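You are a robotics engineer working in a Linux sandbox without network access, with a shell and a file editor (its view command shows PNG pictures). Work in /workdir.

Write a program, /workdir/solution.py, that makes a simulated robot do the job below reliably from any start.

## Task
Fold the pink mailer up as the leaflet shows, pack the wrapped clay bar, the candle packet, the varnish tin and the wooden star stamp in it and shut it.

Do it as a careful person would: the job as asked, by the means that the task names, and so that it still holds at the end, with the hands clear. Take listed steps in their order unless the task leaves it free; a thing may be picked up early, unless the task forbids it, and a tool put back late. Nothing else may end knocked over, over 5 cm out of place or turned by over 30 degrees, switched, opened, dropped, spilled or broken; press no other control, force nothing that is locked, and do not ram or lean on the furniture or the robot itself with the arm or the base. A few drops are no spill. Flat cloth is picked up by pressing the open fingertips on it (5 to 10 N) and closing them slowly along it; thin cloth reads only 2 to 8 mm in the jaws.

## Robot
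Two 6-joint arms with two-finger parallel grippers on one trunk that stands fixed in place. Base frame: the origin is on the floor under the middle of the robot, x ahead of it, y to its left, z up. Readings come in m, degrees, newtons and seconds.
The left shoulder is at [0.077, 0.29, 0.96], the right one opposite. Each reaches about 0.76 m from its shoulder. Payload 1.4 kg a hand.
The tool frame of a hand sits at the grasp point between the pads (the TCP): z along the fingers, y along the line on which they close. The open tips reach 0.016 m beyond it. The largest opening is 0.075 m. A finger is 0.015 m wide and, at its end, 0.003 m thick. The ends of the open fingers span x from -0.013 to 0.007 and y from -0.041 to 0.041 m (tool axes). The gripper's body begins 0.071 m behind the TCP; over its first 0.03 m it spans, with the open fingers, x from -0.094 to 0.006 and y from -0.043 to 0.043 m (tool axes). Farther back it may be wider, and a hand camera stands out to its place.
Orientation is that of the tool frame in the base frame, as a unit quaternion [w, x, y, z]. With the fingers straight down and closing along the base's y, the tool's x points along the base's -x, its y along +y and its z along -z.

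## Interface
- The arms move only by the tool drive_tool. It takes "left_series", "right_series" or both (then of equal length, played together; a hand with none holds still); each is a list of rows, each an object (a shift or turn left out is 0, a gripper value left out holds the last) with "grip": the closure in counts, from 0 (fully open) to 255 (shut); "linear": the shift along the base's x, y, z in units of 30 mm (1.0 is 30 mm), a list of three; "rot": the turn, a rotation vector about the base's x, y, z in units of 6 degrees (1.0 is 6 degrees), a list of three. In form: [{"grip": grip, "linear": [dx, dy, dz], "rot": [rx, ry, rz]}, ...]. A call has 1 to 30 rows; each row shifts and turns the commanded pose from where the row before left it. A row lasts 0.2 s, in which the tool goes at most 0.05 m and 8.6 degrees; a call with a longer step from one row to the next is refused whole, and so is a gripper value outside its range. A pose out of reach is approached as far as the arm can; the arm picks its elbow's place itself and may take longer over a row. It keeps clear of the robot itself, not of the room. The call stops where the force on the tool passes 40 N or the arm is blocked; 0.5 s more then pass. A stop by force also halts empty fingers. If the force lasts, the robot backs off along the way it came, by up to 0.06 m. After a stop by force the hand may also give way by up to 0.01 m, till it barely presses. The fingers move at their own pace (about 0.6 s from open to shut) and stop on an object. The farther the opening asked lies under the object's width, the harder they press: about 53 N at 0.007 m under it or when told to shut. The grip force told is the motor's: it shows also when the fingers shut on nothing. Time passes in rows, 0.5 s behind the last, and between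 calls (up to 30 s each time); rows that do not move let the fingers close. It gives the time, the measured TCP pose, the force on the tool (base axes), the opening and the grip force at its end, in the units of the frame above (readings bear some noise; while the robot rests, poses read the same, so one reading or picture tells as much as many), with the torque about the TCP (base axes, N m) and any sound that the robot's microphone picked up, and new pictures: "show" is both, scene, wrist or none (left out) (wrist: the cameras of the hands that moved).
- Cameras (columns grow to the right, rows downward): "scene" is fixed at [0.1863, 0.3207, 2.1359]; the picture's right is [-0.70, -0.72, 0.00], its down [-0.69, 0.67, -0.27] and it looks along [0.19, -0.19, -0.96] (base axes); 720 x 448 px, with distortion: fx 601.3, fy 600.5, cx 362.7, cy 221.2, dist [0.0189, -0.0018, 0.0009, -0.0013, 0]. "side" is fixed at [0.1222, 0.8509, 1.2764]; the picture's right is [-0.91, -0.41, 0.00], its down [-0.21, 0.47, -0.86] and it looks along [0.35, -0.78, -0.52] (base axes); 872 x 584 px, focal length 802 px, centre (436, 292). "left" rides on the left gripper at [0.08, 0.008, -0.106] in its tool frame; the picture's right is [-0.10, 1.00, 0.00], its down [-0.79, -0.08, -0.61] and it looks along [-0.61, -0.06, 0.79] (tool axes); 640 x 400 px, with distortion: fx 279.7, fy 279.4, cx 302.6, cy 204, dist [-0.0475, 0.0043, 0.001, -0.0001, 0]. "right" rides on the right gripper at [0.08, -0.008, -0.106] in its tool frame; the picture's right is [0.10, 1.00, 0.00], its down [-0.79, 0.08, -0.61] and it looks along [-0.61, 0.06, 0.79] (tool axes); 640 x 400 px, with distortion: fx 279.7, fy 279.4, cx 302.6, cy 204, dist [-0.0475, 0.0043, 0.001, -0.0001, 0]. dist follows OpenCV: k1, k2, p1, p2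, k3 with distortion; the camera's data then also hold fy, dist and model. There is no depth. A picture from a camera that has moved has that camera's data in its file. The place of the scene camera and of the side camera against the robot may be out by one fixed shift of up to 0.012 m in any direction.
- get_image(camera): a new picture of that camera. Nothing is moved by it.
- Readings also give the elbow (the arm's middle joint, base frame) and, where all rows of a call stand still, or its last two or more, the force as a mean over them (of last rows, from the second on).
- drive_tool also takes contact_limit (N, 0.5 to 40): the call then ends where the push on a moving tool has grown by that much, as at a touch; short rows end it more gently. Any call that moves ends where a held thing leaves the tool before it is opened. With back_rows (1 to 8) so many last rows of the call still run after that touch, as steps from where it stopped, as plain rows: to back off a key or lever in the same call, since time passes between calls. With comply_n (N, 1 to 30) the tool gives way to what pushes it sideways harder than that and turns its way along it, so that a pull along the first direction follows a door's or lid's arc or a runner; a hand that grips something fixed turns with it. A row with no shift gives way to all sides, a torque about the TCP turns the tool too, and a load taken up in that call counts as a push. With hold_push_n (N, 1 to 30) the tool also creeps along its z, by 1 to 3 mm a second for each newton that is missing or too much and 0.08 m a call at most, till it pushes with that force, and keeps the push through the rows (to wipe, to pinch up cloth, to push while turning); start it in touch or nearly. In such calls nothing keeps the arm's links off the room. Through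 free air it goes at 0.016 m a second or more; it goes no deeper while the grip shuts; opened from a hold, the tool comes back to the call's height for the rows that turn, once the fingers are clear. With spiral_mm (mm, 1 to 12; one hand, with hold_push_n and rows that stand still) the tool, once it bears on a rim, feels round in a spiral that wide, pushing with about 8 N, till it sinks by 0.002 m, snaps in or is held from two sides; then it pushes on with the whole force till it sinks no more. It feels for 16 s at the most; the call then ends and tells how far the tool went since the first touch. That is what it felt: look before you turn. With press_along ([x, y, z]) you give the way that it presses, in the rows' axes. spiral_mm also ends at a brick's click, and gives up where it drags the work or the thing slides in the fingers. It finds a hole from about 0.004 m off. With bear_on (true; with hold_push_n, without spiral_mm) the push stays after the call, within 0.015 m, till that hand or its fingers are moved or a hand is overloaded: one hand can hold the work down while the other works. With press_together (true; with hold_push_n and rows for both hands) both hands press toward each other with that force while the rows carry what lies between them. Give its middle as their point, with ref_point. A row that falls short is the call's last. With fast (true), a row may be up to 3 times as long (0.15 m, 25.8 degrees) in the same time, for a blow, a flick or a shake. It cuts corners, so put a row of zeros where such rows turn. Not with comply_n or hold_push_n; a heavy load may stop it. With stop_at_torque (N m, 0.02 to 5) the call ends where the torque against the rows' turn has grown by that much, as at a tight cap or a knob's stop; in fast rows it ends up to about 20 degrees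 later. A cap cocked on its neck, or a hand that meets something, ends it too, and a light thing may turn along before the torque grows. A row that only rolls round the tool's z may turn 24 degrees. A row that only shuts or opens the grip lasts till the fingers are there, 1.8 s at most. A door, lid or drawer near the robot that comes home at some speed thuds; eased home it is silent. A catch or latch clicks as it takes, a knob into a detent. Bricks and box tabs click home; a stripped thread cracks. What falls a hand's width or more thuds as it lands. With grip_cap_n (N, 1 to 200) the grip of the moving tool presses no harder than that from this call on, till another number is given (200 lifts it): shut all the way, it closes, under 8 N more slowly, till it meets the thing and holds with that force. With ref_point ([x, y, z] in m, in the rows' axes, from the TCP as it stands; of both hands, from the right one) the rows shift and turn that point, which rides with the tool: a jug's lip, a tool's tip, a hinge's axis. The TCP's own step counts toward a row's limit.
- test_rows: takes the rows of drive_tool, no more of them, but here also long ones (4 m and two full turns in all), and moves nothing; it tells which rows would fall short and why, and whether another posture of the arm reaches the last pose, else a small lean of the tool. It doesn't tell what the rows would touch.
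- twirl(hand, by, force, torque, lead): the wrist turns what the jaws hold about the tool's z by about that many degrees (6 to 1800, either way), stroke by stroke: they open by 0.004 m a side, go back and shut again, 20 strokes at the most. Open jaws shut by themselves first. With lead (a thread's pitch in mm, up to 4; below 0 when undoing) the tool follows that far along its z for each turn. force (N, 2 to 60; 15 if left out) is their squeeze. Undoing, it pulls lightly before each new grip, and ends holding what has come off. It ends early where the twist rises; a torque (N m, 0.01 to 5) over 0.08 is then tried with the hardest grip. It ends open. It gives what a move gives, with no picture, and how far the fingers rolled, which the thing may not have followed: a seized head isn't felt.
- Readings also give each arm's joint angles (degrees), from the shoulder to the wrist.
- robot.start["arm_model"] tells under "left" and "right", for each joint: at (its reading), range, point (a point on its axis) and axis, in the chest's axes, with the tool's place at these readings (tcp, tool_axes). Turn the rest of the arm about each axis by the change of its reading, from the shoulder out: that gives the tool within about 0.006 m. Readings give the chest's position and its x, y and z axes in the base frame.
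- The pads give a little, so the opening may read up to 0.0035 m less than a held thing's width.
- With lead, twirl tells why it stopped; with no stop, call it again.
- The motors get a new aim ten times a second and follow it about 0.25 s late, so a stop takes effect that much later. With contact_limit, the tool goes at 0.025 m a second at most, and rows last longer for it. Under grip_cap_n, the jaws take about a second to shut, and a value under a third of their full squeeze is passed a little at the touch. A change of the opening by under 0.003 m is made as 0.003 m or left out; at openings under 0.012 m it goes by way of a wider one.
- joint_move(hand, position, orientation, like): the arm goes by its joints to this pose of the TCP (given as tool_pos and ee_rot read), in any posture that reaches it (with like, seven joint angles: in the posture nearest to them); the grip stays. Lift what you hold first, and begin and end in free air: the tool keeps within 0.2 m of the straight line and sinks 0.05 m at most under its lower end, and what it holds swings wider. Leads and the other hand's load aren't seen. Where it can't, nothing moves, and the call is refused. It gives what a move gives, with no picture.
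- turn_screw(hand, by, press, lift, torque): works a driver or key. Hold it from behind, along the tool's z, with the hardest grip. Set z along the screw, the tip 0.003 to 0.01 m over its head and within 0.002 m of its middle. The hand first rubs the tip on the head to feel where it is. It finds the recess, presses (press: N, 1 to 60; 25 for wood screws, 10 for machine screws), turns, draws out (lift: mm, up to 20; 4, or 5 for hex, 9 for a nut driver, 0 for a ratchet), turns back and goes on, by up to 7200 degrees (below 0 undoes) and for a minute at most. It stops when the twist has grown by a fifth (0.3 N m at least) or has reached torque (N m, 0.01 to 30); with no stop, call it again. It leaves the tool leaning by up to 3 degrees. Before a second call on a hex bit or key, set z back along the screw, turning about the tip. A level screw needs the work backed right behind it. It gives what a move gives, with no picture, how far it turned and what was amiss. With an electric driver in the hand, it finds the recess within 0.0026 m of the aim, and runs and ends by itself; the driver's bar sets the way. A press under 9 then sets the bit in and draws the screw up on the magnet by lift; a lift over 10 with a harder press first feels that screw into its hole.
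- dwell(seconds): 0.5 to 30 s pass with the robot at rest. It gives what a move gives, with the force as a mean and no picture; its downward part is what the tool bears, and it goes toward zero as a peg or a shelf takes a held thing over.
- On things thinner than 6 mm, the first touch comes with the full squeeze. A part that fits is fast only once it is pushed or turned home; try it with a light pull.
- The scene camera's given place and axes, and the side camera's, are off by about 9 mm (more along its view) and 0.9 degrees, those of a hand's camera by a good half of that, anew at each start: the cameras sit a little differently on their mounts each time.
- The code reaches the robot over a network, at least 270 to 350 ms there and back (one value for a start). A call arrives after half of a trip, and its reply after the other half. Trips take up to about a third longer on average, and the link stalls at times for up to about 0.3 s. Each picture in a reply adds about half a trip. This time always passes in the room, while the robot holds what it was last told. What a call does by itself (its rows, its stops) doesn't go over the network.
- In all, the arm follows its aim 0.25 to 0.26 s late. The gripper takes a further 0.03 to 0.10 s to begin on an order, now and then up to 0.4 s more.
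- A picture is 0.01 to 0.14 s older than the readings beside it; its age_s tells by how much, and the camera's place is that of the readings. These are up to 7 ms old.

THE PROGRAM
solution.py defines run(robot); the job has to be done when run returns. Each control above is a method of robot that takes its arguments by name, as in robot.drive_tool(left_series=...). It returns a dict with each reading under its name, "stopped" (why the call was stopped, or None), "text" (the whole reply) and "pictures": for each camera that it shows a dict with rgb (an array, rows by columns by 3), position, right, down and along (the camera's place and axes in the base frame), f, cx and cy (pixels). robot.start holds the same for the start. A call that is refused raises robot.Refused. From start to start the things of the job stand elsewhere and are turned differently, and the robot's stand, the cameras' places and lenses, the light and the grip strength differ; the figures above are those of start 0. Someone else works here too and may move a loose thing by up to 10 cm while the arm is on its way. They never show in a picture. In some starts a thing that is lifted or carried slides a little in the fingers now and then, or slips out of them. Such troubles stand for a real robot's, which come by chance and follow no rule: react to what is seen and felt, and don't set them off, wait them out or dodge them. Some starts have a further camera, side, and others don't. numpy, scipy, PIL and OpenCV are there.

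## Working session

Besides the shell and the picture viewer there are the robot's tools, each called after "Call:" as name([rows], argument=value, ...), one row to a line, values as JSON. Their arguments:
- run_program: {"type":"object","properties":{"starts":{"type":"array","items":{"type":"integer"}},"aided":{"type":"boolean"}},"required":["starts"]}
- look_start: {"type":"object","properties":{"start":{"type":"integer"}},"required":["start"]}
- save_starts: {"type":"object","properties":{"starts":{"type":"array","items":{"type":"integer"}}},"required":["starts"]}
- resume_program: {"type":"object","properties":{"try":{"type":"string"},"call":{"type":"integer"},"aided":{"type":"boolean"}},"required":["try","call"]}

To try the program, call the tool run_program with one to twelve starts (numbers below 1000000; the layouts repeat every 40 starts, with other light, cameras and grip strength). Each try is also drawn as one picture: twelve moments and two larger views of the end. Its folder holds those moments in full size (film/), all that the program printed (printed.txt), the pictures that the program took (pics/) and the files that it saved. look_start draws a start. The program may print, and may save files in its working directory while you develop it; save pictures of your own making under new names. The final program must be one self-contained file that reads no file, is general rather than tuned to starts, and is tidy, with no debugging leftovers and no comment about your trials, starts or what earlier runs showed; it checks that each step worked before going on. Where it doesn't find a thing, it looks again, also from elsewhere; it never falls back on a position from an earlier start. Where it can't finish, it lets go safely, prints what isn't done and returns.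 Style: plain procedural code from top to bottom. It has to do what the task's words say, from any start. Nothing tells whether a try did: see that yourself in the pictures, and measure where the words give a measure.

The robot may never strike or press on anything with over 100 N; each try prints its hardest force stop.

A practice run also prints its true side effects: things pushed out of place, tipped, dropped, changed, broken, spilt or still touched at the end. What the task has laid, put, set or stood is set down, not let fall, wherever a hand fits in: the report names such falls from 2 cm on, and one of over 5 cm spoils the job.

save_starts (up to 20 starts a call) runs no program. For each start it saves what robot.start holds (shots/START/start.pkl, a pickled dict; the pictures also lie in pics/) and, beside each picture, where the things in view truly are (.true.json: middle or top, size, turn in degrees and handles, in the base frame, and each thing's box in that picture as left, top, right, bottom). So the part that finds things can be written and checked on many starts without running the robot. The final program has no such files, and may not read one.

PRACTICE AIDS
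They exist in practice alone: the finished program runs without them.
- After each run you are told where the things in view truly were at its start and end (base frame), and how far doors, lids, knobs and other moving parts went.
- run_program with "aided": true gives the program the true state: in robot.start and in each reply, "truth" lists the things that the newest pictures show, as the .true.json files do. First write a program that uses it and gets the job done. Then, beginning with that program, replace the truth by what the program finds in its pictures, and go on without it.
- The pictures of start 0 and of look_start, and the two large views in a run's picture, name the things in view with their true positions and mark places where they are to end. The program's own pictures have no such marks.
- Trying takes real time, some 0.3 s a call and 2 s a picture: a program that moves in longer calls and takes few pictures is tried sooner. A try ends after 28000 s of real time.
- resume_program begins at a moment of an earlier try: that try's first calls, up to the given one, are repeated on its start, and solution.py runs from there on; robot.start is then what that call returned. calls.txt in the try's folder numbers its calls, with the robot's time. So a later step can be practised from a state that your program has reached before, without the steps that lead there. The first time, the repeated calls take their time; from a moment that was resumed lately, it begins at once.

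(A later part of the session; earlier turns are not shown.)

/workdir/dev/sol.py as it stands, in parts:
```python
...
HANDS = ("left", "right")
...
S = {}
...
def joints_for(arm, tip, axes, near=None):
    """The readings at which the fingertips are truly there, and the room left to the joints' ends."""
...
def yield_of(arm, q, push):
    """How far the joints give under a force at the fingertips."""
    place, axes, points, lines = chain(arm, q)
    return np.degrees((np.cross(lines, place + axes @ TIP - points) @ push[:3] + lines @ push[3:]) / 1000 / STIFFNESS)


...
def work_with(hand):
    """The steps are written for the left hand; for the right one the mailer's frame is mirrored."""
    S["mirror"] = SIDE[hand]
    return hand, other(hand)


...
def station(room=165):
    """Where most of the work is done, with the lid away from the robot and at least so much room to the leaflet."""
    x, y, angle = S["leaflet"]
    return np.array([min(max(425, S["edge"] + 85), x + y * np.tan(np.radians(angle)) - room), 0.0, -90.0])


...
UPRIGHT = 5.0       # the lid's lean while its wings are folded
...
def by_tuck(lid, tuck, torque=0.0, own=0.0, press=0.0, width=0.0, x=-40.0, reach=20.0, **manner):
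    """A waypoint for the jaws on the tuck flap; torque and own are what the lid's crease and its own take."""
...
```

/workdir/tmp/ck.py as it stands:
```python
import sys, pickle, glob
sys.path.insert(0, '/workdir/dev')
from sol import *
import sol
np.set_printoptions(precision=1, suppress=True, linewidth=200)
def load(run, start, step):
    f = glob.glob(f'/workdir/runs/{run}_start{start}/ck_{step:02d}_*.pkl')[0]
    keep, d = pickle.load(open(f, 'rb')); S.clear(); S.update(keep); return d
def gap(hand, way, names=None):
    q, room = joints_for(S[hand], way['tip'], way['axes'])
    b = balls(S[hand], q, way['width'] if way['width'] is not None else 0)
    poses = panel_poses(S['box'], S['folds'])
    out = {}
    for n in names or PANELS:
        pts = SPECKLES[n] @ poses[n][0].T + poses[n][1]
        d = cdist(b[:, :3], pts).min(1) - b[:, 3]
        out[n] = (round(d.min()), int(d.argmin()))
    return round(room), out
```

View /workdir/runs/101_start249/film/08_1291s.png

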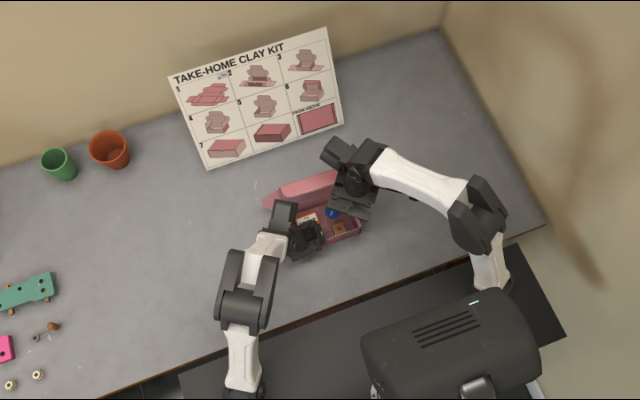

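```bash
cd /workdir; export OMP_NUM_THREADS=1 OPENBLAS_NUM_THREADS=1; cat > tmp/d1.py <<'E'
import sys; sys.path.insert(0,'/workdir/tmp')
from ck import *
import glob, re
for d in sorted(glob.glob('/workdir/runs/101_start*')):
    st = int(d.split('start')[1])
    try: load('101', st, 18)
    except Exception as e: print(st, e); continue
    print(st, st%40)
    for h in HANDS:
        print('   ', h, 'dead', S[h]['dead'].round(2), 'bias', S[h]['bias'].round(2), 'cal', S[h]['cal'][:12], S[h]['point'][0])
load('101',249,18)
print(S['right']['limits'].T)
S['box']=station(165); work_with('right')
for w in (by_tuck(-41,91,-105,205,4), by_tuck(-44,126,-125,280,4), by_tuck(-18,82,50,50,5,reach=28), by_tuck(UPRIGHT,68,170,0,5,reach=34)):
    q,room=joints_for(S['right'],w['tip'],w['axes']); print(q, room, yield_of(S['right'],q,w['push']))
E
python3 tmp/d1.py; grep -c "blocked" runs/09[7-9]_*/out.txt runs/10*_*/out.txt runs/097*/printed.txt | grep -v ":0"; cat dev/hooks.py 2>/dev/null | head -150
```

```text
203 3
    left dead [0.3 1.1 0.6 0.9 0.6 0.6] bias [-0.2 -0.2 -0.3  0.  -0.1 -0.2] cal [-0.9 -1.5  1.3  4.3 -0.1  0.5  0.4 -0.9 -0.2  7.2  0.5 -2.8] [ 60. 300. 919.]
    right dead [0.2 0.9 0.6 0.9 0.8 0.4] bias [-0.1 -0.1 -0.3 -0.   0.1 -0.1] cal [ 1.4 -1.3  0.6 -1.5  0.2 -2.3 -0.3 -0.5  0.1 -8.3 -0.2  0.1] [  60. -300.  919.]
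209 9
    left dead [0.1 1.3 0.7 0.7 0.7 0.7] bias [ 0.  -0.1 -0.2 -0.2  0.   0.1] cal [-1.7 -1.1  0.3  0.1 -0.6  0.6  0.5 -0.6 -0.2  8.2  2.1 -1.6] [ 60.  300.1 919.1]
    right dead [0.3 1.4 1.5 0.6 0.7 0.6] bias [ 0.5 -0.3  0.6 -0.3 -0.5  1.6] cal [ 0.9 -1.2 -0.2 -6.5 -0.8  1.4 -0.8 -0.3  0.5 -9.1 -3.2 -0.9] [  60.  -299.9  919.1]
242 2
    left dead [0.2 1.2 0.8 0.8 0.6 0.5] bias [-0.  -0.2 -0.1 -0.1 -0.  -0. ] cal [ 1.1 -1.5  0.5 -2.2  2.7  3.2  0.1 -0.5  0.1 -2.8 -2.1 -0.1] [ 60.  300.  919.3]
    right dead [0.2 1.1 0.8 0.6 0.7 0.6] bias [-0.1  0.1 -0.1 -0.3  0.  -0.2] cal [ 0.2 -1.8  0.8 -1.3  1.1 -1.5 -0.4 -0.5  0.1  0.5  0.2 -2.3] [  60.  -300.   919.3]
243 3
    left dead [0.2 1.1 0.7 0.9 0.6 0.5] bias [-0.1 -0.1 -0.2 -0.  -0.1 -0.1] cal [-0.9 -1.5  1.3  4.5 -0.   0.5  0.3 -1.  -0.3  7.4  0.8 -2.7] [ 59.9 299.8 919. ]
    right dead [0.2 1.1 0.7 0.8 0.8 0.4] bias [-0.1 -0.1 -0.2 -0.1 -0.  -0. ] cal [ 1.5 -1.5  0.7 -1.5  0.2 -2.6 -0.4 -0.4  0.  -8.2  0.2 -1.1] [  59.9 -300.2  919. ]
244 4
    left dead [0.1 1.  0.8 0.9 0.7 0.4] bias [-0.  -0.3 -0.1 -0.  -0.  -0. ] cal [ 1.1 -1.8  0.8 -2.6  0.9 -2.1  0.6  0.2 -0.2 -7.2  0.9 -2.7] [ 60.1 300.  919.2]
    right dead [0.2 1.2 0.8 0.7 0.7 0.4] bias [-0.  -0.1 -0.1 -0.2  0.  -0. ] cal [-0.7 -1.5  0.7  2.8 -0.   2.5 -0.3 -0.4  0.3  7.1 -0.4 -3.2] [  60.1 -300.   919.2]
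246 6
    left dead [0.2 1.2 0.7 0.8 0.6 0.4] bias [ 0.  -0.1 -0.2 -0.1  0.  -0. ] cal [-0.4 -1.1  0.5 -1.9 -2.   1.2  0.8 -1.  -0.4 -0.2  2.7  0.8] [ 60.  300.1 919.1]
    right dead [0.2 0.9 0.6 0.8 0.6 0.5] bias [ 0.   0.1 -0.3 -0.1  0.  -0.1] cal [-0.2 -1.3  0.7 -1.   0.6  2.9 -0.8 -0.8  0.4  0.5 -2.2 -0.6] [  60.  -299.9  919.1]
247 7
    left dead [0.2 1.3 1.  0.7 0.6 0.4] bias [-0.  -0.4  0.1 -0.2 -0.2  0.4] cal [ 1.1 -1.2  0.1 -4.  -0.4  2.4  0.4 -0.6 -0.3 -8.3  1.7  0.8] [ 59.9 300.  919.1]
    right dead [-0.   1.1  0.3  0.9  0.7  0.6] bias [ 0.1  0.4 -0.6 -0.   0.2 -0.1] cal [-1.5 -1.3  0.8  2.3 -0.4  1.1 -0.2 -0.8  0.3  7.5 -2.  -1.2] [  59.9 -300.   919.1]
248 8
    left dead [0.2 1.1 0.9 0.4 0.8 0.6] bias [ 0.  -0.1  0.  -0.5  0.  -0. ] cal [ 0.4 -1.4  0.5  0.3  1.6  1.8  0.4 -0.8 -0.1  0.9 -0.8 -1.1] [ 59.9 300.2 919. ]
    right dead [0.1 0.9 0.7 0.8 0.6 0.4] bias [-0.2 -0.1 -0.2 -0.1 -0.1 -0.3] cal [ 0.9 -2.   1.  -1.1  1.6 -2.8 -0.3  0.1 -0.1 -1.8  2.  -2.8] [  59.9 -299.8  919. ]
249 9
    left dead [0.1 1.4 0.7 0.9 0.7 0.6] bias [-0.  -0.  -0.2  0.  -0.1  0.1] cal [-1.7 -1.   0.2  0.1 -0.8  0.8  0.8 -0.7 -0.4  8.5  2.9 -1.6] [ 60.1 299.9 919.1]
    right dead [0.1 1.1 0.8 0.8 0.6 0.6] bias [-0.   0.1 -0.1 -0.1 -0.1 -0.1] cal [ 0.9 -1.4 -0.1 -6.4 -0.9  1.4 -0.8 -0.3  0.4 -8.7 -3.1 -1. ] [  60.1 -300.1  919.1]
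250 10
    left dead [0.2 1.  0.7 0.8 0.5 0.5] bias [-0.1  0.  -0.2 -0.1 -0.  -0.1] cal [-0.6 -2.   1.2  2.   1.5  0.4  0.4 -0.5 -0.3  5.2  1.  -4.9] [ 60.3 300.1 919.2]
    right dead [0.1 1.1 0.9 0.8 0.7 0.6] bias [-0.  -0.1 -0.  -0.1 -0.   0.1] cal [ 0.8 -1.6  1.3 -3.6 -0.8  2.1 -0.8 -0.6  0.3 -4.6 -1.   1.4] [  60.3 -299.9  919.2]
251 11
    left dead [0.  1.3 0.6 0.8 0.6 0.4] bias [ 0.1 -0.2 -0.3 -0.1 -0.   0.1] cal [-0.7 -1.   0.   2.7 -1.5  1.2  0.1 -0.7 -0.2  4.5  0.8 -2.8] [ 60.  299.8 919. ]
    right dead [0.1 1.1 0.8 0.9 0.5 0.6] bias [ 0.2 -0.1 -0.1  0.   0.1  0.1] cal [ 0.8 -1.7  1.  -1.3  1.6  0.1 -0.3 -0.2 -0.  -4.6  0.2 -1.3] [  60.  -300.2  919. ]
252 12
    left dead [0.1 1.2 0.5 0.9 0.8 0.6] bias [-0.1  0.1 -0.4 -0.  -0.1 -0.1] cal [-0.1 -1.  -0.2  2.9  0.5 -2.2  0.3 -1.  -0.1  3.  -0.4 -3.3] [ 60.1 300.1 919.2]
    right dead [0.2 1.1 0.8 0.7 0.7 0.5] bias [-0.1 -0.  -0.1 -0.2 -0.  -0.1] cal [ 0.8 -1.1  0.4 -0.   1.1 -4.3 -0.1 -0.2 -0.1 -1.8  1.9  0.3] [  60.1 -299.9  919.2]
[[-148.  -88.    2.  -88.    2. -118.]
 [ 173.  118.  175.   88.  178.  118.]]
[ 18.8  30.6 116.  -23.   52.2 -74.1] 43.87130823446007 [0.1 1.7 1.4 5.2 1.  0.4]
[ 20.6  47.  126.6 -72.4  57.6 -86.8] 15.555389328643699 [0.  1.9 1.2 6.8 0.4 0.6]
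[ 22.6  23.8 134.6 -45.3  57.9 -78.2] 36.35232729744686 [ 0.3  1.8  1.7  7.5 -0.5  1.6]
[ 27.4  22.6 148.9 -64.8  63.6 -81.4] 22.099588983302795 [ 0.2  1.8  1.6  8.5 -0.5  2.1]
runs/098_start209/out.txt:2
runs/100_start238/out.txt:2
runs/101_start209/out.txt:10
runs/101_start249/out.txt:13


# ======================= DEV
import sys, os, pickle, time, glob, traceback
np.set_printoptions(precision=1, suppress=True, linewidth=220)
SHORT={'left wall top':'LT','left inner wall':'LI','left outer wall':'LO','left front ear':'LFE','left back ear':'LBE','front wall':'F','back wall':'B','left lid wing':'LW','right front ear':'RFE','lid':'LID','tuck flap':'TK','right lid wing':'RW','right back ear':'RBE','right outer wall':'RO','right wall top':'RT','right inner wall':'RI'}
FOLD={'front wall':'front','back wall':'back','lid':'lid','tuck flap':'tuck'}
for s_ in HANDS: FOLD.update({f'{s_} front ear':f'{s_} front ear',f'{s_} back ear':f'{s_} back ear',f'{s_} outer wall':f'{s_} wall',f'{s_} wall top':f'{s_} top',f'{s_} inner wall':f'{s_} inner',f'{s_} lid wing':f'{s_} wing'})
ABBR={v: SHORT[k] for k, v in FOLD.items()}
TRUE_NAME={'clay bar':'wrapped clay bar','candle packet':'candle packet','varnish tin':'varnish tin','star stamp':'wooden star stamp'}
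D = dict(n=0, T={}, seen=[], step=0, k=0)
OPT = dict(lean=False, stop=99, pics=True, tries=None, cams='scene', only='')
_call = call
def call(name, **arguments):
    try: reply = _call(name, **arguments)
    except Setback: print('   ! refused', name); raise
    D['n'] += 1
    if reply.get('pictures') and reply.get('truth'):
        D['seen'] = [t['name'] for t in reply['truth']]
        for t in reply['truth']: D['T'][t['name']] = dict(t, n=D['n'])
    ex = [l for l in reply['text'].split('\n') if l and not l.startswith(('left_','right_','clock','chest','left joints','right joints', 'stops so far'))]
    if name != 'get_image' and ex: print('   !', D['n'], name, ' '.join(ex)[:260])
    return reply
def slim(view):
    return {k: view[k] for k in ('name', 'lens', 'focus', 'centre', 'pose', 'q') if k in view}
def packed_view(view):
    return dict(slim(view), png=cv2.imencode('.png', view['rgb'].astype(np.uint8)[:, :, ::-1], [cv2.IMWRITE_PNG_COMPRESSION, 1])[1], hid=cv2.imencode('.png', view['hidden'])[1])
def state():
    keep = {k: v for k, v in S.items() if k not in ('robot', 'reply')}
    keep['sightings'] = [(slim(v), m, b) for v, m, b in S['sightings']]
    keep['fingertips'] = {h: (slim(v), p) for h, (v, p) in S['fingertips'].items()}
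    return keep
def checkpoint(name):
    call('dwell', seconds=0.5)
    pickle.dump((state(), D), open(f'ck_{name}_{S["reply"]["clock"]:.1f}.pkl', 'wb'))
    print(f'== {name} call {D["n"]} clock {S["reply"]["clock"]:.0f} cpu {time.process_time():.0f}')
def restore(robot):
    start = os.getcwd().split('_')[-1]
    f = sorted(glob.glob(f'/workdir/runs/*_{start}/ck_*_{robot.start["clock"]:.1f}.pkl'))[-1]
    keep, d = pickle.load(open(f, 'rb'))
    S.clear(); S.update(keep); D.update(d); S.update(robot=robot, reply=robot.start)
    print('restored', f)
def gauged(t):
    p = np.array([t['centre'][0]*1000, t['centre'][1]*1000, t['yaw']])
    if 'gauge' not in D: return p
    b0, t0 = D['gauge']; da = wrap(b0[2] - t0[2])
    return np.r_[b0[:2] + about_z(da)[:2, :2] @ (p[:2] - t0[:2]), wrap(p[2] + da)]
def tbox():
    return gauged(D['T']['pink mailer'])
def tfolds(age=1):
    return {v: D['T']['pink mailer '+k]['now'] for k, v in FOLD.items() if D['T'].get('pink mailer '+k, {}).get('n', -9) >= D['n'] - age}
def angles():
    if 'pink mailer' not in D['T']: return ''
    m = D['T']['pink mailer']; e = change_to(S['box'], tbox()); e[:2] = e[:2] @ about_z(S['box'][2])[:2, :2]
    return f"dM{e.round().astype(int)} t{m['tilt']:.0f} " + ' '.join(f"{ABBR[n]}={v:.0f}" for n, v in tfolds(len(OPT['cams'].split()) - 1).items() if abs(v) > 2.5 and (not OPT['only'] or ABBR[n] in OPT['only'].split()))
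def local(p, box=None):
    box = S['box'] if box is None else box
    return (np.asarray(p) - [box[0], box[1], TABLE]) @ about_z(box[2])
def felt(h):
    arm = S[h]; q = read_joints(h); place, axes, points, lines = chain(arm, q)
    J = np.cross(lines, place + axes @ TIP - points) / 1000
    tau = np.radians(arm['aim'] - q - arm['bias']) * STIFFNESS
    w = 1 / (np.radians(arm['dead']) * STIFFNESS)
    return np.linalg.lstsq(J * w[:, None], tau * w, rcond=None)[0]
def rep(tag, *hands, pic=None):
    pic = pic if OPT['pics'] and D['T'] else None
    if pic:
        for c in OPT['cams'].split(): call('get_image', camera=c)
    o = f"[{D['n']}] {tag}"
    for h in hands:
        t, a = tip_now(h); m, b = tip_meant(h); Q = about_z(S['box'][2])
        o += f" |{h[0]} {local(t).round().astype(int)} e{((t-m)@Q).round().astype(int)} F{(felt(h)@Q).round().astype(int)} w{S['reply'][h+'_width']*1000:.1f}"
    print(o, '|', angles() if pic else '')
def dump(kind, **what):
    D['k'] += 1
    pickle.dump(what, open(f'v_{D["k"]:03d}_{kind}.pkl', 'wb'))
    return D['k']
_find_item = find_item
def find_item(view, name, near, within, floor=0.0, upright=True):
    D_last['item'] = (view, name, np.array(near), within, floor)
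    return _find_item(view, name, near, within, floor, upright)
D_last = {}
def note(kind, *a):
    aided = 'pink mailer' in D['T']
    if kind == 'survey':
        if aided:
            D.pop('gauge', None); t = tbox(); D['gauge'] = (S['box'].copy(), t)
        rim = rims(panel_poses((0, 0, 0), {}), [0, 0, 1e5])[0] - TABLE * UP
        res = [f"{v['name'][0]}{len(m[0])}:{np.sqrt(np.mean(misses(v, placed(b, rim), m, camera_pose(S[v['name']], v['q'])) ** 2)):.1f}" for v, m, b in S['sightings']]
        print('survey', S['box'], 'true', t if aided else '', ' '.join(res), 'tips', list(S['fingertips']))
    if kind == 'inspect':
        views, doubtful, seen = a
        truth = (tbox(), tfolds()) if aided else None
        k = dump('inspect', views=[packed_view(v) for v in views], box=S['box'], folds=S['folds'], doubtful=doubtful, seen=seen, truth=truth, items=S['items'], step=D['step'])
        o, bad = f"[{D['n']}] inspect v{k} ", seen is None
        if seen is None: o += 'NONE '
        elif aided:
            e = change_to(seen[0], truth[0]); off = {ABBR[n]: round(v - truth[1].get(n, v)) for n, v in seen[1].items()}
            o += f"err{e} " + ' '.join(f'{n}{v:+d}' for n, v in off.items() if abs(v) > 5)
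            bad = np.abs(e / [4, 4, 2.5]).max() > 1 or max(map(abs, off.values()), default=0) > 20
        else: o += f'{seen[0]} ' + ' '.join(f'{ABBR[n]}={v:.0f}' for n, v in seen[1].items())
        if seen: o += ' {' + ' '.join(f'{ABBR[n]}={seen[1][n]:.0f}' for n in doubtful) + '}'
        if aided: o += f' || {truth[0]} ' + ' '.join(f'{ABBR[n]}={v:.0f}' for n, v in truth[1].items() if abs(v) > 2.5)
        if aided and bad and OPT['lean']:
            seen = truth[0], {n: truth[1].get(n, fold(n)) for n in [*S['folds'], *doubtful]}; o += ' SUBST'
        print(o)
        return seen
    if kind == 'item':
        name, hand, item = a
        truth = gauged(D['T'][TRUE_NAME[name]]) if TRUE_NAME[name] in D['T'] else None
        k = dump('item', view=packed_view(D_last['item'][0]), args=D_last['item'][1:], item=item, truth=truth)
        o = f"[{D['n']}] item v{k} {name} {hand} {item}"
        if item is not None and truth is not None:
            sym = {'varnish tin': 1e-6, 'star stamp': 90}.get(name, 180)
            o += f' err{np.r_[item[:2] - truth[:2], (item[2] - truth[2] + sym / 2) % sym - sym / 2]}'
        elif truth is not None:
            o += f' true{truth}'
            if OPT['lean']: item = truth; o += ' SUBST'
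        print(o)
        return item
    if kind == 'unmoved': print(f"[{D['n']}] unmoved {a[0]:.0f} {change_to(a[1])}")
    if kind == 'packed':
        name = a[0]; t = D['T'].get(TRUE_NAME[name])
        print(f"[{D['n']}] packed {name} {in_mailer(S['items'][name])} {wrap(S['items'][name][2] - S['box'][2]):.0f}", f"true {local(np.r_[gauged(t)[:2], t['centre'][2] * 1000], tbox())} {wrap(gauged(t)[2] - tbox()[2]):.0f}" if t else '')
    if kind == 'setback':
        print('   at', '>'.join(f'{f.name}:{f.lineno}' for f in traceback.extract_tb(a[0].__traceback__)[1:] if f.name not in ('insist', 'drive', 'send', 'move')))
        rep('setback', *HANDS, pic='scene') if S['box'] is not None else None
        D['setbacks'] = D.get('setbacks', 0) + 1
        if OPT['tries'] is not None and D['setbacks'] > OPT['tries']: raise SystemExit
_persist = persist
def persist(creases, step, *arguments):
    D_last['i'] = i = D_last.get('i', -1) + 1
    if i < D['step']: return
    if i >= OPT['stop']: checkpoint(f'{i:02d}'); raise SystemExit
    if i > D['step'] or not i:
        D['step'] = i
        if i: checkpoint(f'{i:02d}')
    print('##', i, step.__name__, *arguments)
    _persist(creases, step, *arguments)
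    if step.__name__ == 'get_ready': print('edge', S['edge'], 'leaflet', S['leaflet'], 'B', S['sideways'], 'A', station(190), {n[:3]: v.round() for n, v in S['items'].items()})
_run, _set_up = run, set_up_arms
def run(robot):
    global set_up_arms
    sys.stdout = open('out.txt', 'w', buffering=1)
    for t in robot.start.get('truth') or []: D['T'][t['name']] = t
    if robot.start['clock'] > 0.3: set_up_arms = restore
    try: _run(robot)
    except SystemExit: print('stopped early'); return
    except Exception: print(traceback.format_exc()); return
    rep('END', pic='scene'); print('clock', S['reply']['clock'], 'cpu', time.process_time())
```

```bash
cd /workdir; grep -B3 -A4 "blocked; the" runs/101_start209/out.txt | cut -c1-250 | head -90; grep -l "was blocked" runs/*/out.txt runs/*/printed.txt 2>/dev/null | sed 's/.*runs.//; s/\/.*//' | sort -u | tr '\n' ' '
```

```text
[548] inspect v29 err[ 1.6 -1.3 -0.3]  {LID=-29 TK=2} || [426.    3.8 -91.3] F=90 B=89 LFE=90 LBE=90 LO=90 LT=89 LI=90 RFE=90 RT=87
[551] pinch tuck flap |r [ 40 112 178] e[0 7 5] F[-3  5 -6] w2.2 | 
[553] tuck |r [ 40 110 128] e[  0  -3 -14] F[-9 14 -8] w2.2 |l [-51 -60  23] e[ 2 -2 -3] F[-3  0 -6] w2.2 | dM[1 1 0] t0 F=90 B=89 LID=-54 TK=135 LFE=90 LBE=90 LO=90 LT=89 LI=91
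   ! 555 drive_tool stopped in row 6 (right hand): the arm was blocked; the commanded pose is now the measured one
Setback: a move was cut short: stopped in row 6 (right hand): the arm was blocked; the commanded pose is now the measured one
   at fold_lid_flaps:2068>bend_tuck:2024>cut_short:323
[556] setback |l [-49 -58  25] e[0 0 0] F[0 0 0] w2.2 |r [ 40  13 180] e[0 0 0] F[1 0 0] w2.2 | dM[1 2 0] t0 F=90 B=91 TK=70 LFE=90 LBE=90 LO=90 LT=89 LI=91
[570] inspect v30 err[ 1.6  2.  -0.1] LID+6 TK-54 LW-7 F-7 {LID=-3 TK=16 LW=-7 RW=-6} || [426.    3.8 -91.3] F=90 B=91 LID=-9 TK=70 LFE=90 LBE=90 LO=90 LT=89 LI=91
[573] unmoved 230 [-3.7 -1.8  0. ]
[575] pinch front wall |l [-49 -57  25] e[ 1 -1 -1] F[-2 -1  5] w2.2 | 
[580] inspect v31 err[ 0.1 -1.1 -0.5] TK-51 F-6 RW-7 {LID=-5 TK=19} || [426.    3.8 -91.3] F=90 B=91 TK=70 LFE=90 LBE=90 LO=90 LT=88 LI=91 RT=87
[583] pinch tuck flap |r [ 40  55 185] e[ 0 -1  2] F[-1  4 -1] w2.2 | 
   ! 584 drive_tool stopped in row 14 (right hand): the arm was blocked; the commanded pose is now the measured one
Setback: a move was cut short: stopped in row 14 (right hand): the arm was blocked; the commanded pose is now the measured one
   at fold_lid_flaps:2068>bend_tuck:2021>cut_short:323
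[585] setback |l [-51 -57  25] e[0 0 0] F[0 0 0] w2.2 |r [ 39 111 140] e[0 0 0] F[ 1 -1  0] w2.2 | dM[ 1  1 -1] t0 F=90 B=89 LID=-44 TK=127 LFE=90 LBE=90 LO=90 LT=88 LI=91
[599] inspect v32 err[ 2.3  4.1 -0.7] TK-33 LW-7 {LID=-16 TK=40 LW=-7 RW=-3} || [ 429.9  -23.1 -111.3] F=90 B=89 LID=-16 TK=73 LFE=90 LBE=90 LO=90 LT=88 LI=91
[603] unmoved 37 [-2.2 -1.   0. ]
[605] pinch front wall |l [-47 -56  24] e[ 3  1 -1] F[ 0 -1  0] w2.2 | 
[614] inspect v33 err[ 1.1 -0.9 -0.4] TK-34 F-6 {LID=-16 TK=38} || [422.2  -2.4 -90.3] F=90 B=89 TK=73 LFE=90 LBE=90 LO=90 LT=88 LI=91 RT=87
[617] pinch tuck flap |r [ 35  78 201] e[-5  3  6] F[ 0  0 -1] w2.2 | 
   ! 618 drive_tool stopped in row 14 (right hand): the arm was blocked; the commanded pose is now the measured one
Setback: a move was cut short: stopped in row 14 (right hand): the arm was blocked; the commanded pose is now the measured one
   at fold_lid_flaps:2068>bend_tuck:2021>cut_short:323
[619] setback |l [-52 -55  25] e[0 0 0] F[0 0 0] w2.2 |r [ 35 104 133] e[0 0 0] F[ 1 -1  0] w2.2 | dM[ 2 -1  0] t0 F=89 B=88 LID=-50 TK=133 LFE=90 LBE=90 LO=90 LT=88 LI=91
[633] inspect v34 err[ 1.6  4.1 -0.7] TK-32 LW-7 {LID=-20 TK=45 LW=-7 RW=-2} || [ 423.2  -34.4 -110.3] F=89 B=89 LID=-21 TK=77 LFE=90 LBE=90 LO=90 LT=88 LI=91
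[637] unmoved 401 [-0.8 -1.7  0. ]
[639] pinch front wall |l [-49 -57  25] e[1 0 0] F[ 0 -1  0] w2.2 | 
[647] inspect v35 err[ 0.6 -0.4 -0.1] F-6 {LID=-20 TK=43} || [423.2  -1.3 -90.3] F=89 B=89 LFE=90 LBE=90 LO=90 LT=88 LI=91 RFE=90 RT=87
[650] pinch tuck flap |r [ 35  85 197] e[-6  3  4] F[ 0  0 -1] w2.2 | 
   ! 651 drive_tool stopped in row 14 (right hand): the arm was blocked; the commanded pose is now the measured one
Setback: a move was cut short: stopped in row 14 (right hand): the arm was blocked; the commanded pose is now the measured one
   at fold_lid_flaps:2068>bend_tuck:2021>cut_short:323
[652] setback |l [-52 -57  25] e[0 0 0] F[0 0 0] w2.2 |r [ 35 104 132] e[0 0 0] F[1 0 0] w2.2 | dM[0 1 0] t0 F=89 B=89 LID=-52 TK=134 LFE=90 LBE=90 LO=90 LT=88 LI=91
[666] inspect v36 err[ 1.7  4.2 -0.5] TK-33 LW-7 {LID=-22 TK=46 LW=-7 RW=-2} || [ 423.1  -31.4 -109.3] F=89 B=89 LID=-22 TK=79 LFE=90 LBE=90 LO=90 LT=88 LI=91
[669] unmoved 741 [-0.9 -4.8  0. ]
[671] pinch front wall |l [-49 -55  26] e[1 2 1] F[0 0 0] w2.2 | 
[679] inspect v37 err[ 1.2 -0.8 -0. ]  {LID=-21 TK=44} || [425.2  -1.3 -90.3] F=90 B=89 LFE=90 LBE=90 LO=90 LT=88 LI=91 RFE=90 RT=87
[682] pinch tuck flap |r [ 36  86 197] e[-4  2  5] F[-1  1 -3] w2.2 | 
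   ! 683 drive_tool stopped in row 14 (right hand): the arm was blocked; the commanded pose is now the measured one
Setback: a move was cut short: stopped in row 14 (right hand): the arm was blocked; the commanded pose is now the measured one
   at fold_lid_flaps:2068>bend_tuck:2021>cut_short:323
[684] setback |l [-53 -58  26] e[0 0 0] F[0 0 0] w2.2 |r [ 37 104 130] e[0 0 0] F[1 0 1] w2.2 | dM[2 1 0] t0 F=89 B=89 LID=-53 TK=135 LFE=90 LBE=90 LO=90 LT=88 LI=91
Not done: fold the lid's flaps; shut the lid
[693] END | dM[-34  -3  16] t0 RFE=90 RBE=90 RO=90 RT=87 RI=93
048_start13 057_start13 067_start13 071_start13 083_start10 089_start49 089_start57 093_start111 098_start209 100_start238 101_start209 101_start249 
```

```bash
cd /workdir; cat src/c_things.py; for r in 048_start13 057_start13 067_start13 071_start13 083_start10 089_start49 089_start57 093_start111 098_start209 100_start238; do echo "== $r"; grep -h -B1 -A3 "! .*was blocked" runs/$r/out.txt | cut -c1-220 | head -12; done
```

```text
# ---------------------------------------------------------------- carrying the things

CARRY = 34.0        # just high enough to pass over the others
SIDESTEPS = (0, 0, 4, -4)       # where a finger keeps landing on a thing, the hand tries to either side
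# Where each thing lies in the mailer, clear of the lid's wings, and the hand's pitch that fits between the walls there.
PACKED = {"clay bar": (-27, 24, 23), "candle packet": (-27, -25, 17), "varnish tin": (39, 24, 23), "star stamp": (39, -25, 17)}


def in_mailer(points):
    return (np.asarray(points)[..., :2] - S["box"][:2]) @ about_z(S["box"][2])[:2, :2]


def floor_under(item):
    return CARD * (np.abs(in_mailer(item)) < [90, 56]).all()


def is_packed(name):
    return (np.abs(in_mailer(placed(S["items"][name], flat(item_outline(name)))) - [0, 4]) < [69, 55]).all()


def search_with(hand, target, stances=OVERVIEWS):
    stand_aside(other(hand))
    yield from overviews(hand, target, stances)


def look_for(name, views=None):
    """Find a thing in the pictures at hand, or else with the hands' cameras, wherever it has got to.

    The walls may hide part of a packed thing; it is enough to see the rest where it was laid."""
    near, known = S["items"].get(name, S["box"]), name in S["items"]
    inside, tried = known and floor_under(near), []
    targets = [placed(near, [0, 0, 0])] + [np.array([x, y, TABLE]) for x in (380, 600) for y in (330, -330)]
    searches = [search_with("left" if target[1] > 0 else "right", target) for target in targets]
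    for hand in HANDS if near[1] > S["box"][1] else HANDS[::-1]:
        searches.insert(0 if inside else 1, search_with(hand, placed(near if inside else S["box"], [0, 0, 0]), INSIDE_VIEWS))
    for count, view in enumerate(chained(views or [look("scene")], *searches)):
        item = find_item(view, name, near, 130 if inside and count < 4 else 560)
        if item is not None:
            S["items"][name] = item
            return
        item = find_item(view, name, near, 450, upright=False) if known else None
        if item is not None:
            if is_packed(name) and np.linalg.norm(item[:2] - near[:2]) < 12:
                return
            tried.append(item)
    tried = np.reshape(tried, (-1, 3))
    agreeing = (cdist(tried[:, :2], tried[:, :2]) < 12).sum(1)
    insist(agreeing.max(initial=0) > 1, "the " + name + " is not in sight")
    S["items"][name] = tried[agreeing.argmax()]


def span_of(name, item, heading):
    """How wide a thing is between the pads of a hand with this heading."""
    outline = item_outline(name) @ about_z(item[2] - heading)[:2, :2].T
    rim = np.linspace(outline, np.roll(outline, 1, 0), 40).reshape(-1, 2)
    return np.ptp(rim[np.abs(rim[:, 0]) < 8, 1])


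def around_item(name, item, heading, pitch, lift=0.0, back=0.0):
    """A waypoint with the open jaws on either side of a thing, or so far above and back from there."""
    axes, slant = attitude(heading, pitch), np.sin(np.radians(pitch))
    tip = placed([*item[:2], heading], [5 * slant, 0, floor_under(item) + 7 + 4 * abs(slant) + lift])
    return to(tip - back * axes[:, 2], axes, min(span_of(name, item, heading) + (14 if floor_under(item) else 28), OPEN), free=back > 0)


def grips(name, item, for_packing):
    """The ways to take a thing, best first, each as hand, heading and pitch."""
    oblong, options = ITEMS[name][0] > ITEMS[name][1], []
    turns = range(0, 360, 15) if name == "varnish tin" else (90, 270) if for_packing and oblong else range(0, 360, 90)
    skews, pitches = ([0], [PACKED[name][2]]) if for_packing else ([0, -20, 20, -40, 40], [20, 5, 35, -12, 44, 52, -28])
    for hand, quarter, skew, pitch in product(HANDS, turns, skews, pitches):
        heading, way = item[2] + quarter + skew, item[:2] - S[hand]["point"][0][:2]
        off = abs(wrap(heading - bearing(way)))
        if off < 112 and np.linalg.norm(way) < 720 and (span := span_of(name, item, heading)) < 64:
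            options.append((off / 60 + abs(pitch - 20) / 25 + abs(skew) / 10 + (span > 50)
                            + abs(item[1] - 300 * SIDE[hand]) / 100, hand, heading, pitch))
    around = {hand: surroundings(hand, name) for hand in HANDS}
    for _, hand, heading, pitch in sorted(options):
        if all(is_free(hand, around_item(name, item, heading, pitch, *off), around[hand], -4 if floor_under(item) else 3)
               for off in ((0, 0), (CARRY, 0), (35, 45))):
            yield hand, heading, pitch


def pick_up(name, plan):
    """Look closely at a thing and grip it as the plan says; gives the hand and what the plan gave."""
    for attempt in range(4):
        hand, heading, pitch, goal = plan(name)
        expected = S["items"][name]
        view = glance(hand, around_item(name, expected, heading, pitch, 35, 45))
        item = find_item(view, name, expected, 130, floor_under(expected), attempt < 2)
        item = note('item', name, hand, item)
        if item is None:
            stand_aside(hand)
            look_for(name)
            continue
        S["items"][name] = item
        alike = {"varnish tin": 1e-6, "star stamp": 90}.get(name, 180)
        twist = (item[2] - expected[2] + alike / 2) % alike - alike / 2
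        if np.linalg.norm(item[:2] - expected[:2]) < 20 and abs(twist) < 15:
            break
    else:
        raise Setback("the " + name + " is not where it was seen")
    way, span = around_item(name, item, heading + twist, pitch), span_of(name, item, heading + twist)
    tip = way["tip"] + SIDESTEPS[S["landings"] % len(SIDESTEPS)] * way["axes"][:, 1]
    drive(hand, to(tip + 22 * UP, way["axes"], way["width"]), step=12, rest=1)
    drive(hand, to(tip - 0.7 * astray(hand) * [1, 1, 0]), step=6, rest=2)
    rep('down', hand)
    S["landings"] = S["landings"] + 1 if astray(hand)[2] >= 7 else 0
    insist(S["landings"] == 0, "a finger has landed on the " + name)
    drive(hand, to(width=min(span + 8, OPEN)), rest=1)
    drive(hand, to(width=0), rest=7, grip_cap_n=15)
    rep('grip', hand)
    insist(opening(hand) > ITEMS[name][1] - 6, "the jaws have missed the " + name)
    from_item = (tip_now(hand)[0] - placed(item, [0, 0, floor_under(item)])) @ about_z(heading + twist)
    S["load"] = (name, from_item * [1, 0, 1], pitch, wrap(item[2] - heading - twist), opening(hand))
    return hand, goal


def bearing_load(goal, lift, **manner):
    """A waypoint with the gripped thing so far above a place, given with the hand's heading."""
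    _, from_item, pitch, _, _ = S["load"]
    return to(placed(goal, from_item + lift * UP), attitude(goal[2], pitch), **manner)


def carry(hand, way, lift=CARRY):
    name, _, _, _, width = S["load"]
    drive(hand, [to(tip_meant(hand)[0] + lift * UP, step=12)] + way, step=22, rest=1)
    rep('carried', hand)
    insist(opening(hand) > width - 12, "the " + name + " has slipped out of the jaws")


def set_down(hand, goal):
    """Lower the gripped thing till it rests; where it meets something on the way, try a little to either side."""
    name, _, _, twist, width = S["load"]
    drift, aside = np.r_[0.7 * astray(hand)[:2], 0], about_z(goal[2])[:, 0] * np.sign(in_mailer(goal)[1])
    for goal in goal + np.outer([0, 9, -9, 0], aside):
        drive(hand, [bearing_load(goal - drift, floor_under(goal) + lift, push=-push * UP, step=step)
                     for lift, push, step in ((24, 0, 6), (6, 0, 6), (-1, 2, 3))], rest=2)
        rep('set', hand)
        if astray(hand)[2] < 9:
            break
        drive(hand, to(tip_meant(hand)[0] + 28 * UP), step=8)
    else:
        raise Setback("the " + name + " does not come to rest")
    drive(hand, to(), rest=1)
    drive(hand, to(width=min(width + 11, OPEN)), rest=3, grip_cap_n=200)
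    S["load"] = None
    drive(hand, to(tip_meant(hand)[0] + 85 * UP), step=12)
    S["items"][name] = goal + [0, 0, twist]


def plan_parking(name):
    """A grip on a thing, and a bare place out of the way to which it can be carried and taken again from."""
    item = S["items"][name]
    spots = places((S["bare"] > 62) & (S["out of the way"] > 48))
    spots = spots[(spots % 20 == [10, 0]).all(1)]
    for neighbour in set(S["items"]) - {name}:
        spots = spots[np.linalg.norm(spots - S["items"][neighbour][:2], axis=1) > 100]
    for hand, heading, pitch in islice(grips(name, item, False), 12):
        shoulder, around = S[hand]["point"][0][:2], surroundings(hand, name)
        best = np.array([np.clip(340 + 3 * pitch, S["edge"] + 60, 480), 380 * SIDE[hand]])
        for spot in sorted(spots, key=lambda p: np.linalg.norm(p - best) + 0.3 * np.linalg.norm(p - item[:2]))[:120:3]:
            for swing in wrap(bearing(spot - shoulder) - heading) + np.array([45, -45, 0]):
                change = np.r_[spot - item[:2], swing]
                stages = (around_item(name, item + k * change, heading + k * swing, pitch, lift)
                          for k, lift in [(1, 0), (1, 85)] + [(k, CARRY) for k in np.arange(0.1, 1, 0.1)])
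                if abs(swing) < 170 and all(is_free(hand, way, around, 3) for way in stages) and any(grips(name, item + change, True)):
                    return hand, heading, pitch, np.r_[spot, heading + swing]
    raise Setback("there is no way to move the " + name)


def park(name):
    hand, goal = pick_up(name, plan_parking)
    carry(hand, [bearing_load(goal, CARRY), bearing_load(goal, 26, step=8)])
    set_down(hand, goal)
    look_for(name, [look(hand)])
    note('item', name, hand, S["items"][name])


def plan_packing(name):
    grip = next(grips(name, S["items"][name], True), None)
    insist(grip, "the " + name + " cannot be gripped as it lies")
    return *grip, np.r_[placed(S["box"], [*PACKED[name][:2], 0])[:2], S["box"][2] + 90]


def put_in(name):
    """Carry a thing low to the side of the box, over its wall and to its place; see that the box is still there."""
    hand, goal = pick_up(name, plan_packing)
    gate = [np.r_[placed(S["box"], [-SIDE[hand] * x, -10, 0])[:2], goal[2]] for x in (215, 145)]
    if floor_under(S["items"][name]):
        carry(hand, [bearing_load(goal, 30, step=10)])
    else:
        carry(hand, [bearing_load(gate[0], CARRY + 4)])
        check_unmoved()
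        carry(hand, [bearing_load(gate[1], 80), bearing_load(goal, 80), bearing_load(goal, 30, step=10)], 0)
    set_down(hand, goal)
== 048_start13
[100] 155 |l [-10.    8.9 123. ] e[-9.9 -4.2  1.1] F[  2   0 -27] R[-5  2 24] w2 |r [ -3.2 -75.7   8.9] e[ -3.1 -16.7  -6.3] F[-3  2 -3] R[4 0 1] w2 | M[481. -86.  -4.] z1 t0 F=82 LID=-66 B=148 LFE=-1 RFE=-1 LBE=-24
   ! 101 drive_tool stops so far: 1 stopped in row 3 (left hand): the arm was blocked; the commanded pose is now the measured one
[102] 165 |l [ -5.9   0.1 131.7] e[0. 0. 0.] F[  2  -1 -32] R[ 2 -2  7] w2 |r [ -2.4 -76.9   9.7] e[ -2.3 -17.9  -5.5] F[-3  2 -4] R[-3 -2  5] w2 | M[481. -86.  -4.] z1 t0 F=82 TK=-1 LID=-63 B=148 LFE=-1 RFE=-1 LBE=-31
   ! 103 drive_tool stops so far: 1
[104] up |l [ -3.1  41.7 158.5] e[ -3.1 -20.2   2.1] F[-2  4  3] R[ 2 -2  3] w2 |r [ -2.2 -77.1   9.8] e[ -2.  -18.1  -5.4] F[-3  2 -4] R[1 0 0] w2 | M[481. -86.  -4.] z1 t0 F=82 TK=1 LID=-22 LFE=-1 B=104 RFE=-1
== 057_start13
   ! 257 drive_tool stopped in row 5 (right hand): the held thing left the tool; the commanded pose is now the measured one
   ! 258 drive_tool stopped in row 4 (left hand): the arm was blocked; the commanded pose is now the measured one
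[260]  | M[457. -20. -82.] z7 t3 LBE=83 LO=43 LT=1 LFE=80 LI=1 RI=66 RFE=91 RT=35 B=76 RBE=86
== checkpoint side call 260 clock 474
== 067_start13
   grip: before [ -37.8 -120.9    3.6] after [  12.6 -140.9    3. ]
   ! 407 drive_tool stopped in row 4 (right hand): the arm was blocked; the commanded pose is now the measured one
   box turned [481.8  13.4 -68.3] err [106.4 -91.5   5.4]
[416] wing |l [-119.3   86.4  110.6] e[-1.3 -5.   0.7] F[ 2  0 -2] R[ 1  3 -2] w30 | M[372. 114. -71.] z1 t0 LID=51 TK=-33 RW=-7 RT=94 RI=86 RO=90 F=90 B=91 LT=93 LW=-8
[419] wing |l [-112.3   59.4  119.6] e[ 3.7 -9.1  2.1] F[ 2  0 -2] R[0 2 0] w50 | M[372. 114. -71.] z1 t0 LID=51 TK=-33 RW=-7 RT=94 RI=86 RO=90 F=90 B=91 LT=93 LW=-8
== 071_start13
[427] close (48, 112) [-4.1 -0.8 -8.2] |r [-12.3  29.1 161.9] e[-7.5 48.  48.6] F[ -2   1 -15] R[ 2  1 13] w39 | M[411.  45. -62.] z1 t0 TK=86 B=91 RW=99 LID=-2 RI=90 RO=90 RT=90 LW=103 LI=91 F=90
   ! 428 drive_tool stopped in row 4 (right hand): the arm was blocked (hand on something outside); the commanded pose is now the measured one
[429] close (55, 114) [-4.1 -0.8 -8.2] |r [-11.9  32.1 164.8] e[0. 0. 0.] F[ -4   3 -21] R[0 1 2] w38 | M[411.  45. -63.] z1 t0 TK=82 B=91 RW=99 LID=-3 RI=90 RO=90 RT=90 LW=103 LI=91 F=90
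   ! 430 drive_tool stopped in row 18 (right hand): the arm was blocked (hand on something outside); the commanded pose is now the measured one
[431] close (62, 114) [-4.1 -0.8 -8.2] |r [-13.8  45.2 157.6] e[0. 0. 0.] F[ -3   1 -22] R[2 0 4] w42 | M[411.  45. -62.] z1 t0 TK=84 B=91 RW=99 LID=-12 RI=90 RO=90 RT=90 LW=103 LI=91 F=90
   ! 432 drive_tool stopped in row 20 (right hand): the arm was blocked (hand on something outside); the commanded pose is now the measured one
[433] close (68, 112) [-4.1 -0.8 -8.2] |r [-16.3  49.9 152.1] e[0. 0. 0.] F[ -2  -3 -19] R[ 1 -1  5] w47 | M[410.  45. -63.] z1 t0 TK=95 B=91 RW=99 LID=-18 RI=90 RO=90 RT=90 LW=103 LI=91 F=90
   ! 434 drive_tool stopped in row 21 (right hand): the arm was blocked; the commanded pose is now the measured one
[435] close (74, 108) [-4.1 -0.8 -8.2] |r [-8.6 10.2 88.6] e[0. 0. 0.] F[  0  -5 -12] R[ 1 -1  4] w55 | M[410.  47. -63.] z1 t0 RW=99 LID=29 B=91 RT=90 TK=89 RI=90 RO=90 F=90 LW=103 LT=88
== checkpoint entered call 435 clock 810
[437] press 76 |r [ -5.6 -34.8  86.1] e[-0.7 19.2 10.1] F[ 0 -2 -6] R[1 3 4] w60 | M[380.  37. -73.] z1 t0 RW=99 LID=32 RT=90 TK=74 RI=90 RO=90 B=91 F=90 LW=103 LT=88
== 083_start10
[462] close (48, 112) [-4.6  0.8 -8.7] |r [ -3  28 156] e[ 2 46 43] F[ -5   1 -16] w38.9 | dM[ 0 -1 -1] t0 B=91 LID=-6 TK=116 LBE=90 LO=90 LT=88 LI=92 LW=103 RBE=90 RW=100
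   ! 463 drive_tool stopped in row 4 (right hand): the arm was blocked (hand on something outside); the commanded pose is now the measured one
Setback: a move was cut short: stopped in row 4 (right hand): the arm was blocked (hand on something outside); the commanded pose is now the measured one
   at shut_lid:1954>guide_tuck_in:1922>strive:374
[464] setback |l [ 0 96 17] e[0 0 0] F[  3   0 -18] w65.7 |r [ -3  28 156] e[0 0 0] F[ -5   1 -20] w38.5 | dM[ 0 -1 -1] t0 B=90 LID=-5 TK=107 LBE=90 LO=90 LT=88 LI=92 LW=103 RBE=90 RW=100
== 089_start49
[593] pinch tuck flap |r [ 41 113 177] e[1 9 4] F[-2  3 -3] w2.1 | 
   ! 594 drive_tool stopped in row 14 (right hand): the arm was blocked; the commanded pose is now the measured one
Setback: a move was cut short: stopped in row 14 (right hand): the arm was blocked; the commanded pose is now the measured one
   at fold_lid_flaps:2060>bend_tuck:2013
[595] setback |l [-50 -58  25] e[0 0 0] F[  2   0 -16] w2.1 |r [ 40 109 134] e[0 0 0] F[-4  5 -7] w2.0 | dM[2 0 0] t0 F=89 B=89 LID=-51 TK=132 LFE=90 LBE=90 LO=90 LT=89 LI=90
--
[625] pinch tuck flap |r [ 41  96 197] e[1 7 6] F[-1  0 -2] w1.9 | 
   ! 626 drive_tool stopped in row 15 (right hand): the arm was blocked; the commanded pose is now the measured one
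Setback: a move was cut short: stopped in row 15 (right hand): the arm was blocked; the commanded pose is now the measured one
   at fold_lid_flaps:2060>bend_tuck:2013
[627] setback |l [-51 -58  25] e[0 0 0] F[  1   0 -15] w2.1 |r [ 42 105 122] e[0 0 0] F[-3  3 -6] w1.8 | dM[1 0 0] t0 F=89 B=89 LID=-60 TK=139 LFE=90 LBE=90 LO=90 LT=89 LI=90
== 089_start57
[679] close (71, 113) [  2.1   6.7 -20.8] |r [ -9 -14 123] e[-4 17 44] F[-16  28 -41] w42.3 | dM[ 3 -5  1] t0 F=91 B=91 LID=31 TK=116 LBE=93 LI=109 LW=104 RBE=90 RT=89 RW=100
   ! 680 drive_tool stopped in row 4 (right hand): the arm was blocked (hand on something outside); the commanded pose is now the measured one
Setback: a move was cut short: stopped in row 4 (right hand): the arm was blocked (hand on something outside); the commanded pose is now the measured one
   at shut_lid:2147>guide_tuck_in:2115>strive:379
[681] setback |l [ 1 96 16] e[0 0 0] F[  1   0 -17] w65.8 |r [-10 -10 136] e[0 0 0] F[-20  35 -47] w42.3 | dM[ 5 -5  2] t1 F=91 B=91 LID=29 TK=116 LBE=93 LI=105 LW=105 RBE=90 RT=89 RW=100
== 093_start111
[402] light g13.3 |r [89 17 17] e[-1  2  1] F[ 0 -1  1] w2.6 | 
   ! 407 drive_tool stopped in row 2 (right hand): the arm was blocked; the commanded pose is now the measured one
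Setback: a move was cut short: stopped in row 2 (right hand): the arm was blocked; the commanded pose is now the measured one
   at lock_side:1982>hold_by_ears:1968>clamp_ears:1890
[408] setback |l [-51 -56  24] e[0 0 0] F[  0   0 -12] w2.3 |r [87 15 11] e[0 0 0] F[  0   0 -22] w2.6 | dM[ 1  0 -1] t0 F=89 LFE=90 LO=90 LT=83 LI=96 RFE=91 RBE=91 RO=32
== 098_start209
[586] tuck |r [ 41 112 128] e[  1  -2 -14] F[-3  5 -5] w2.2 |l [-51 -58  24] e[-3  0 -1] F[  0   0 -12] w2.2 | dM[ 2 -2  0] t0 F=89 B=88 LID=-54 TK=135 LFE=90 LBE=90 LO=90 LT=88 LI=91
   ! 588 drive_tool stopped in row 6 (right hand): the arm was blocked; the commanded pose is now the measured one
Setback: a move was cut short: stopped in row 6 (right hand): the arm was blocked; the commanded pose is now the measured one
   at fold_lid_flaps:2037>bend_tuck:1993>cut_short:323
[589] setback |l [-50 -57  26] e[0 0 0] F[0 0 0] w2.2 |r [ 41  16 180] e[0 0 0] F[0 0 0] w2.2 | dM[ 2 -2  0] t0 F=89 TK=72 LFE=90 LBE=90 LO=90 LT=88 LI=91 RT=88
== 100_start238
[414] light g14.8 |r [89 17 33] e[-1  0  1] F[0 0 0] w2.4 | 
   ! 419 drive_tool stopped in row 2 (right hand): the arm was blocked; the commanded pose is now the measured one
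Setback: a move was cut short: stopped in row 2 (right hand): the arm was blocked; the commanded pose is now the measured one
   at lock_side:1940>hold_by_ears:1926>clamp_ears:1850>cut_short:323
[420] setback |l [-60 -54  23] e[0 0 0] F[0 0 0] w2.2 |r [70 21 29] e[0 0 0] F[ 0 -1  1] w4.2 | dM[ 3 -1  0] t0 F=88 B=66 LFE=93 LO=38 RFE=113 RBE=109 RO=35
```

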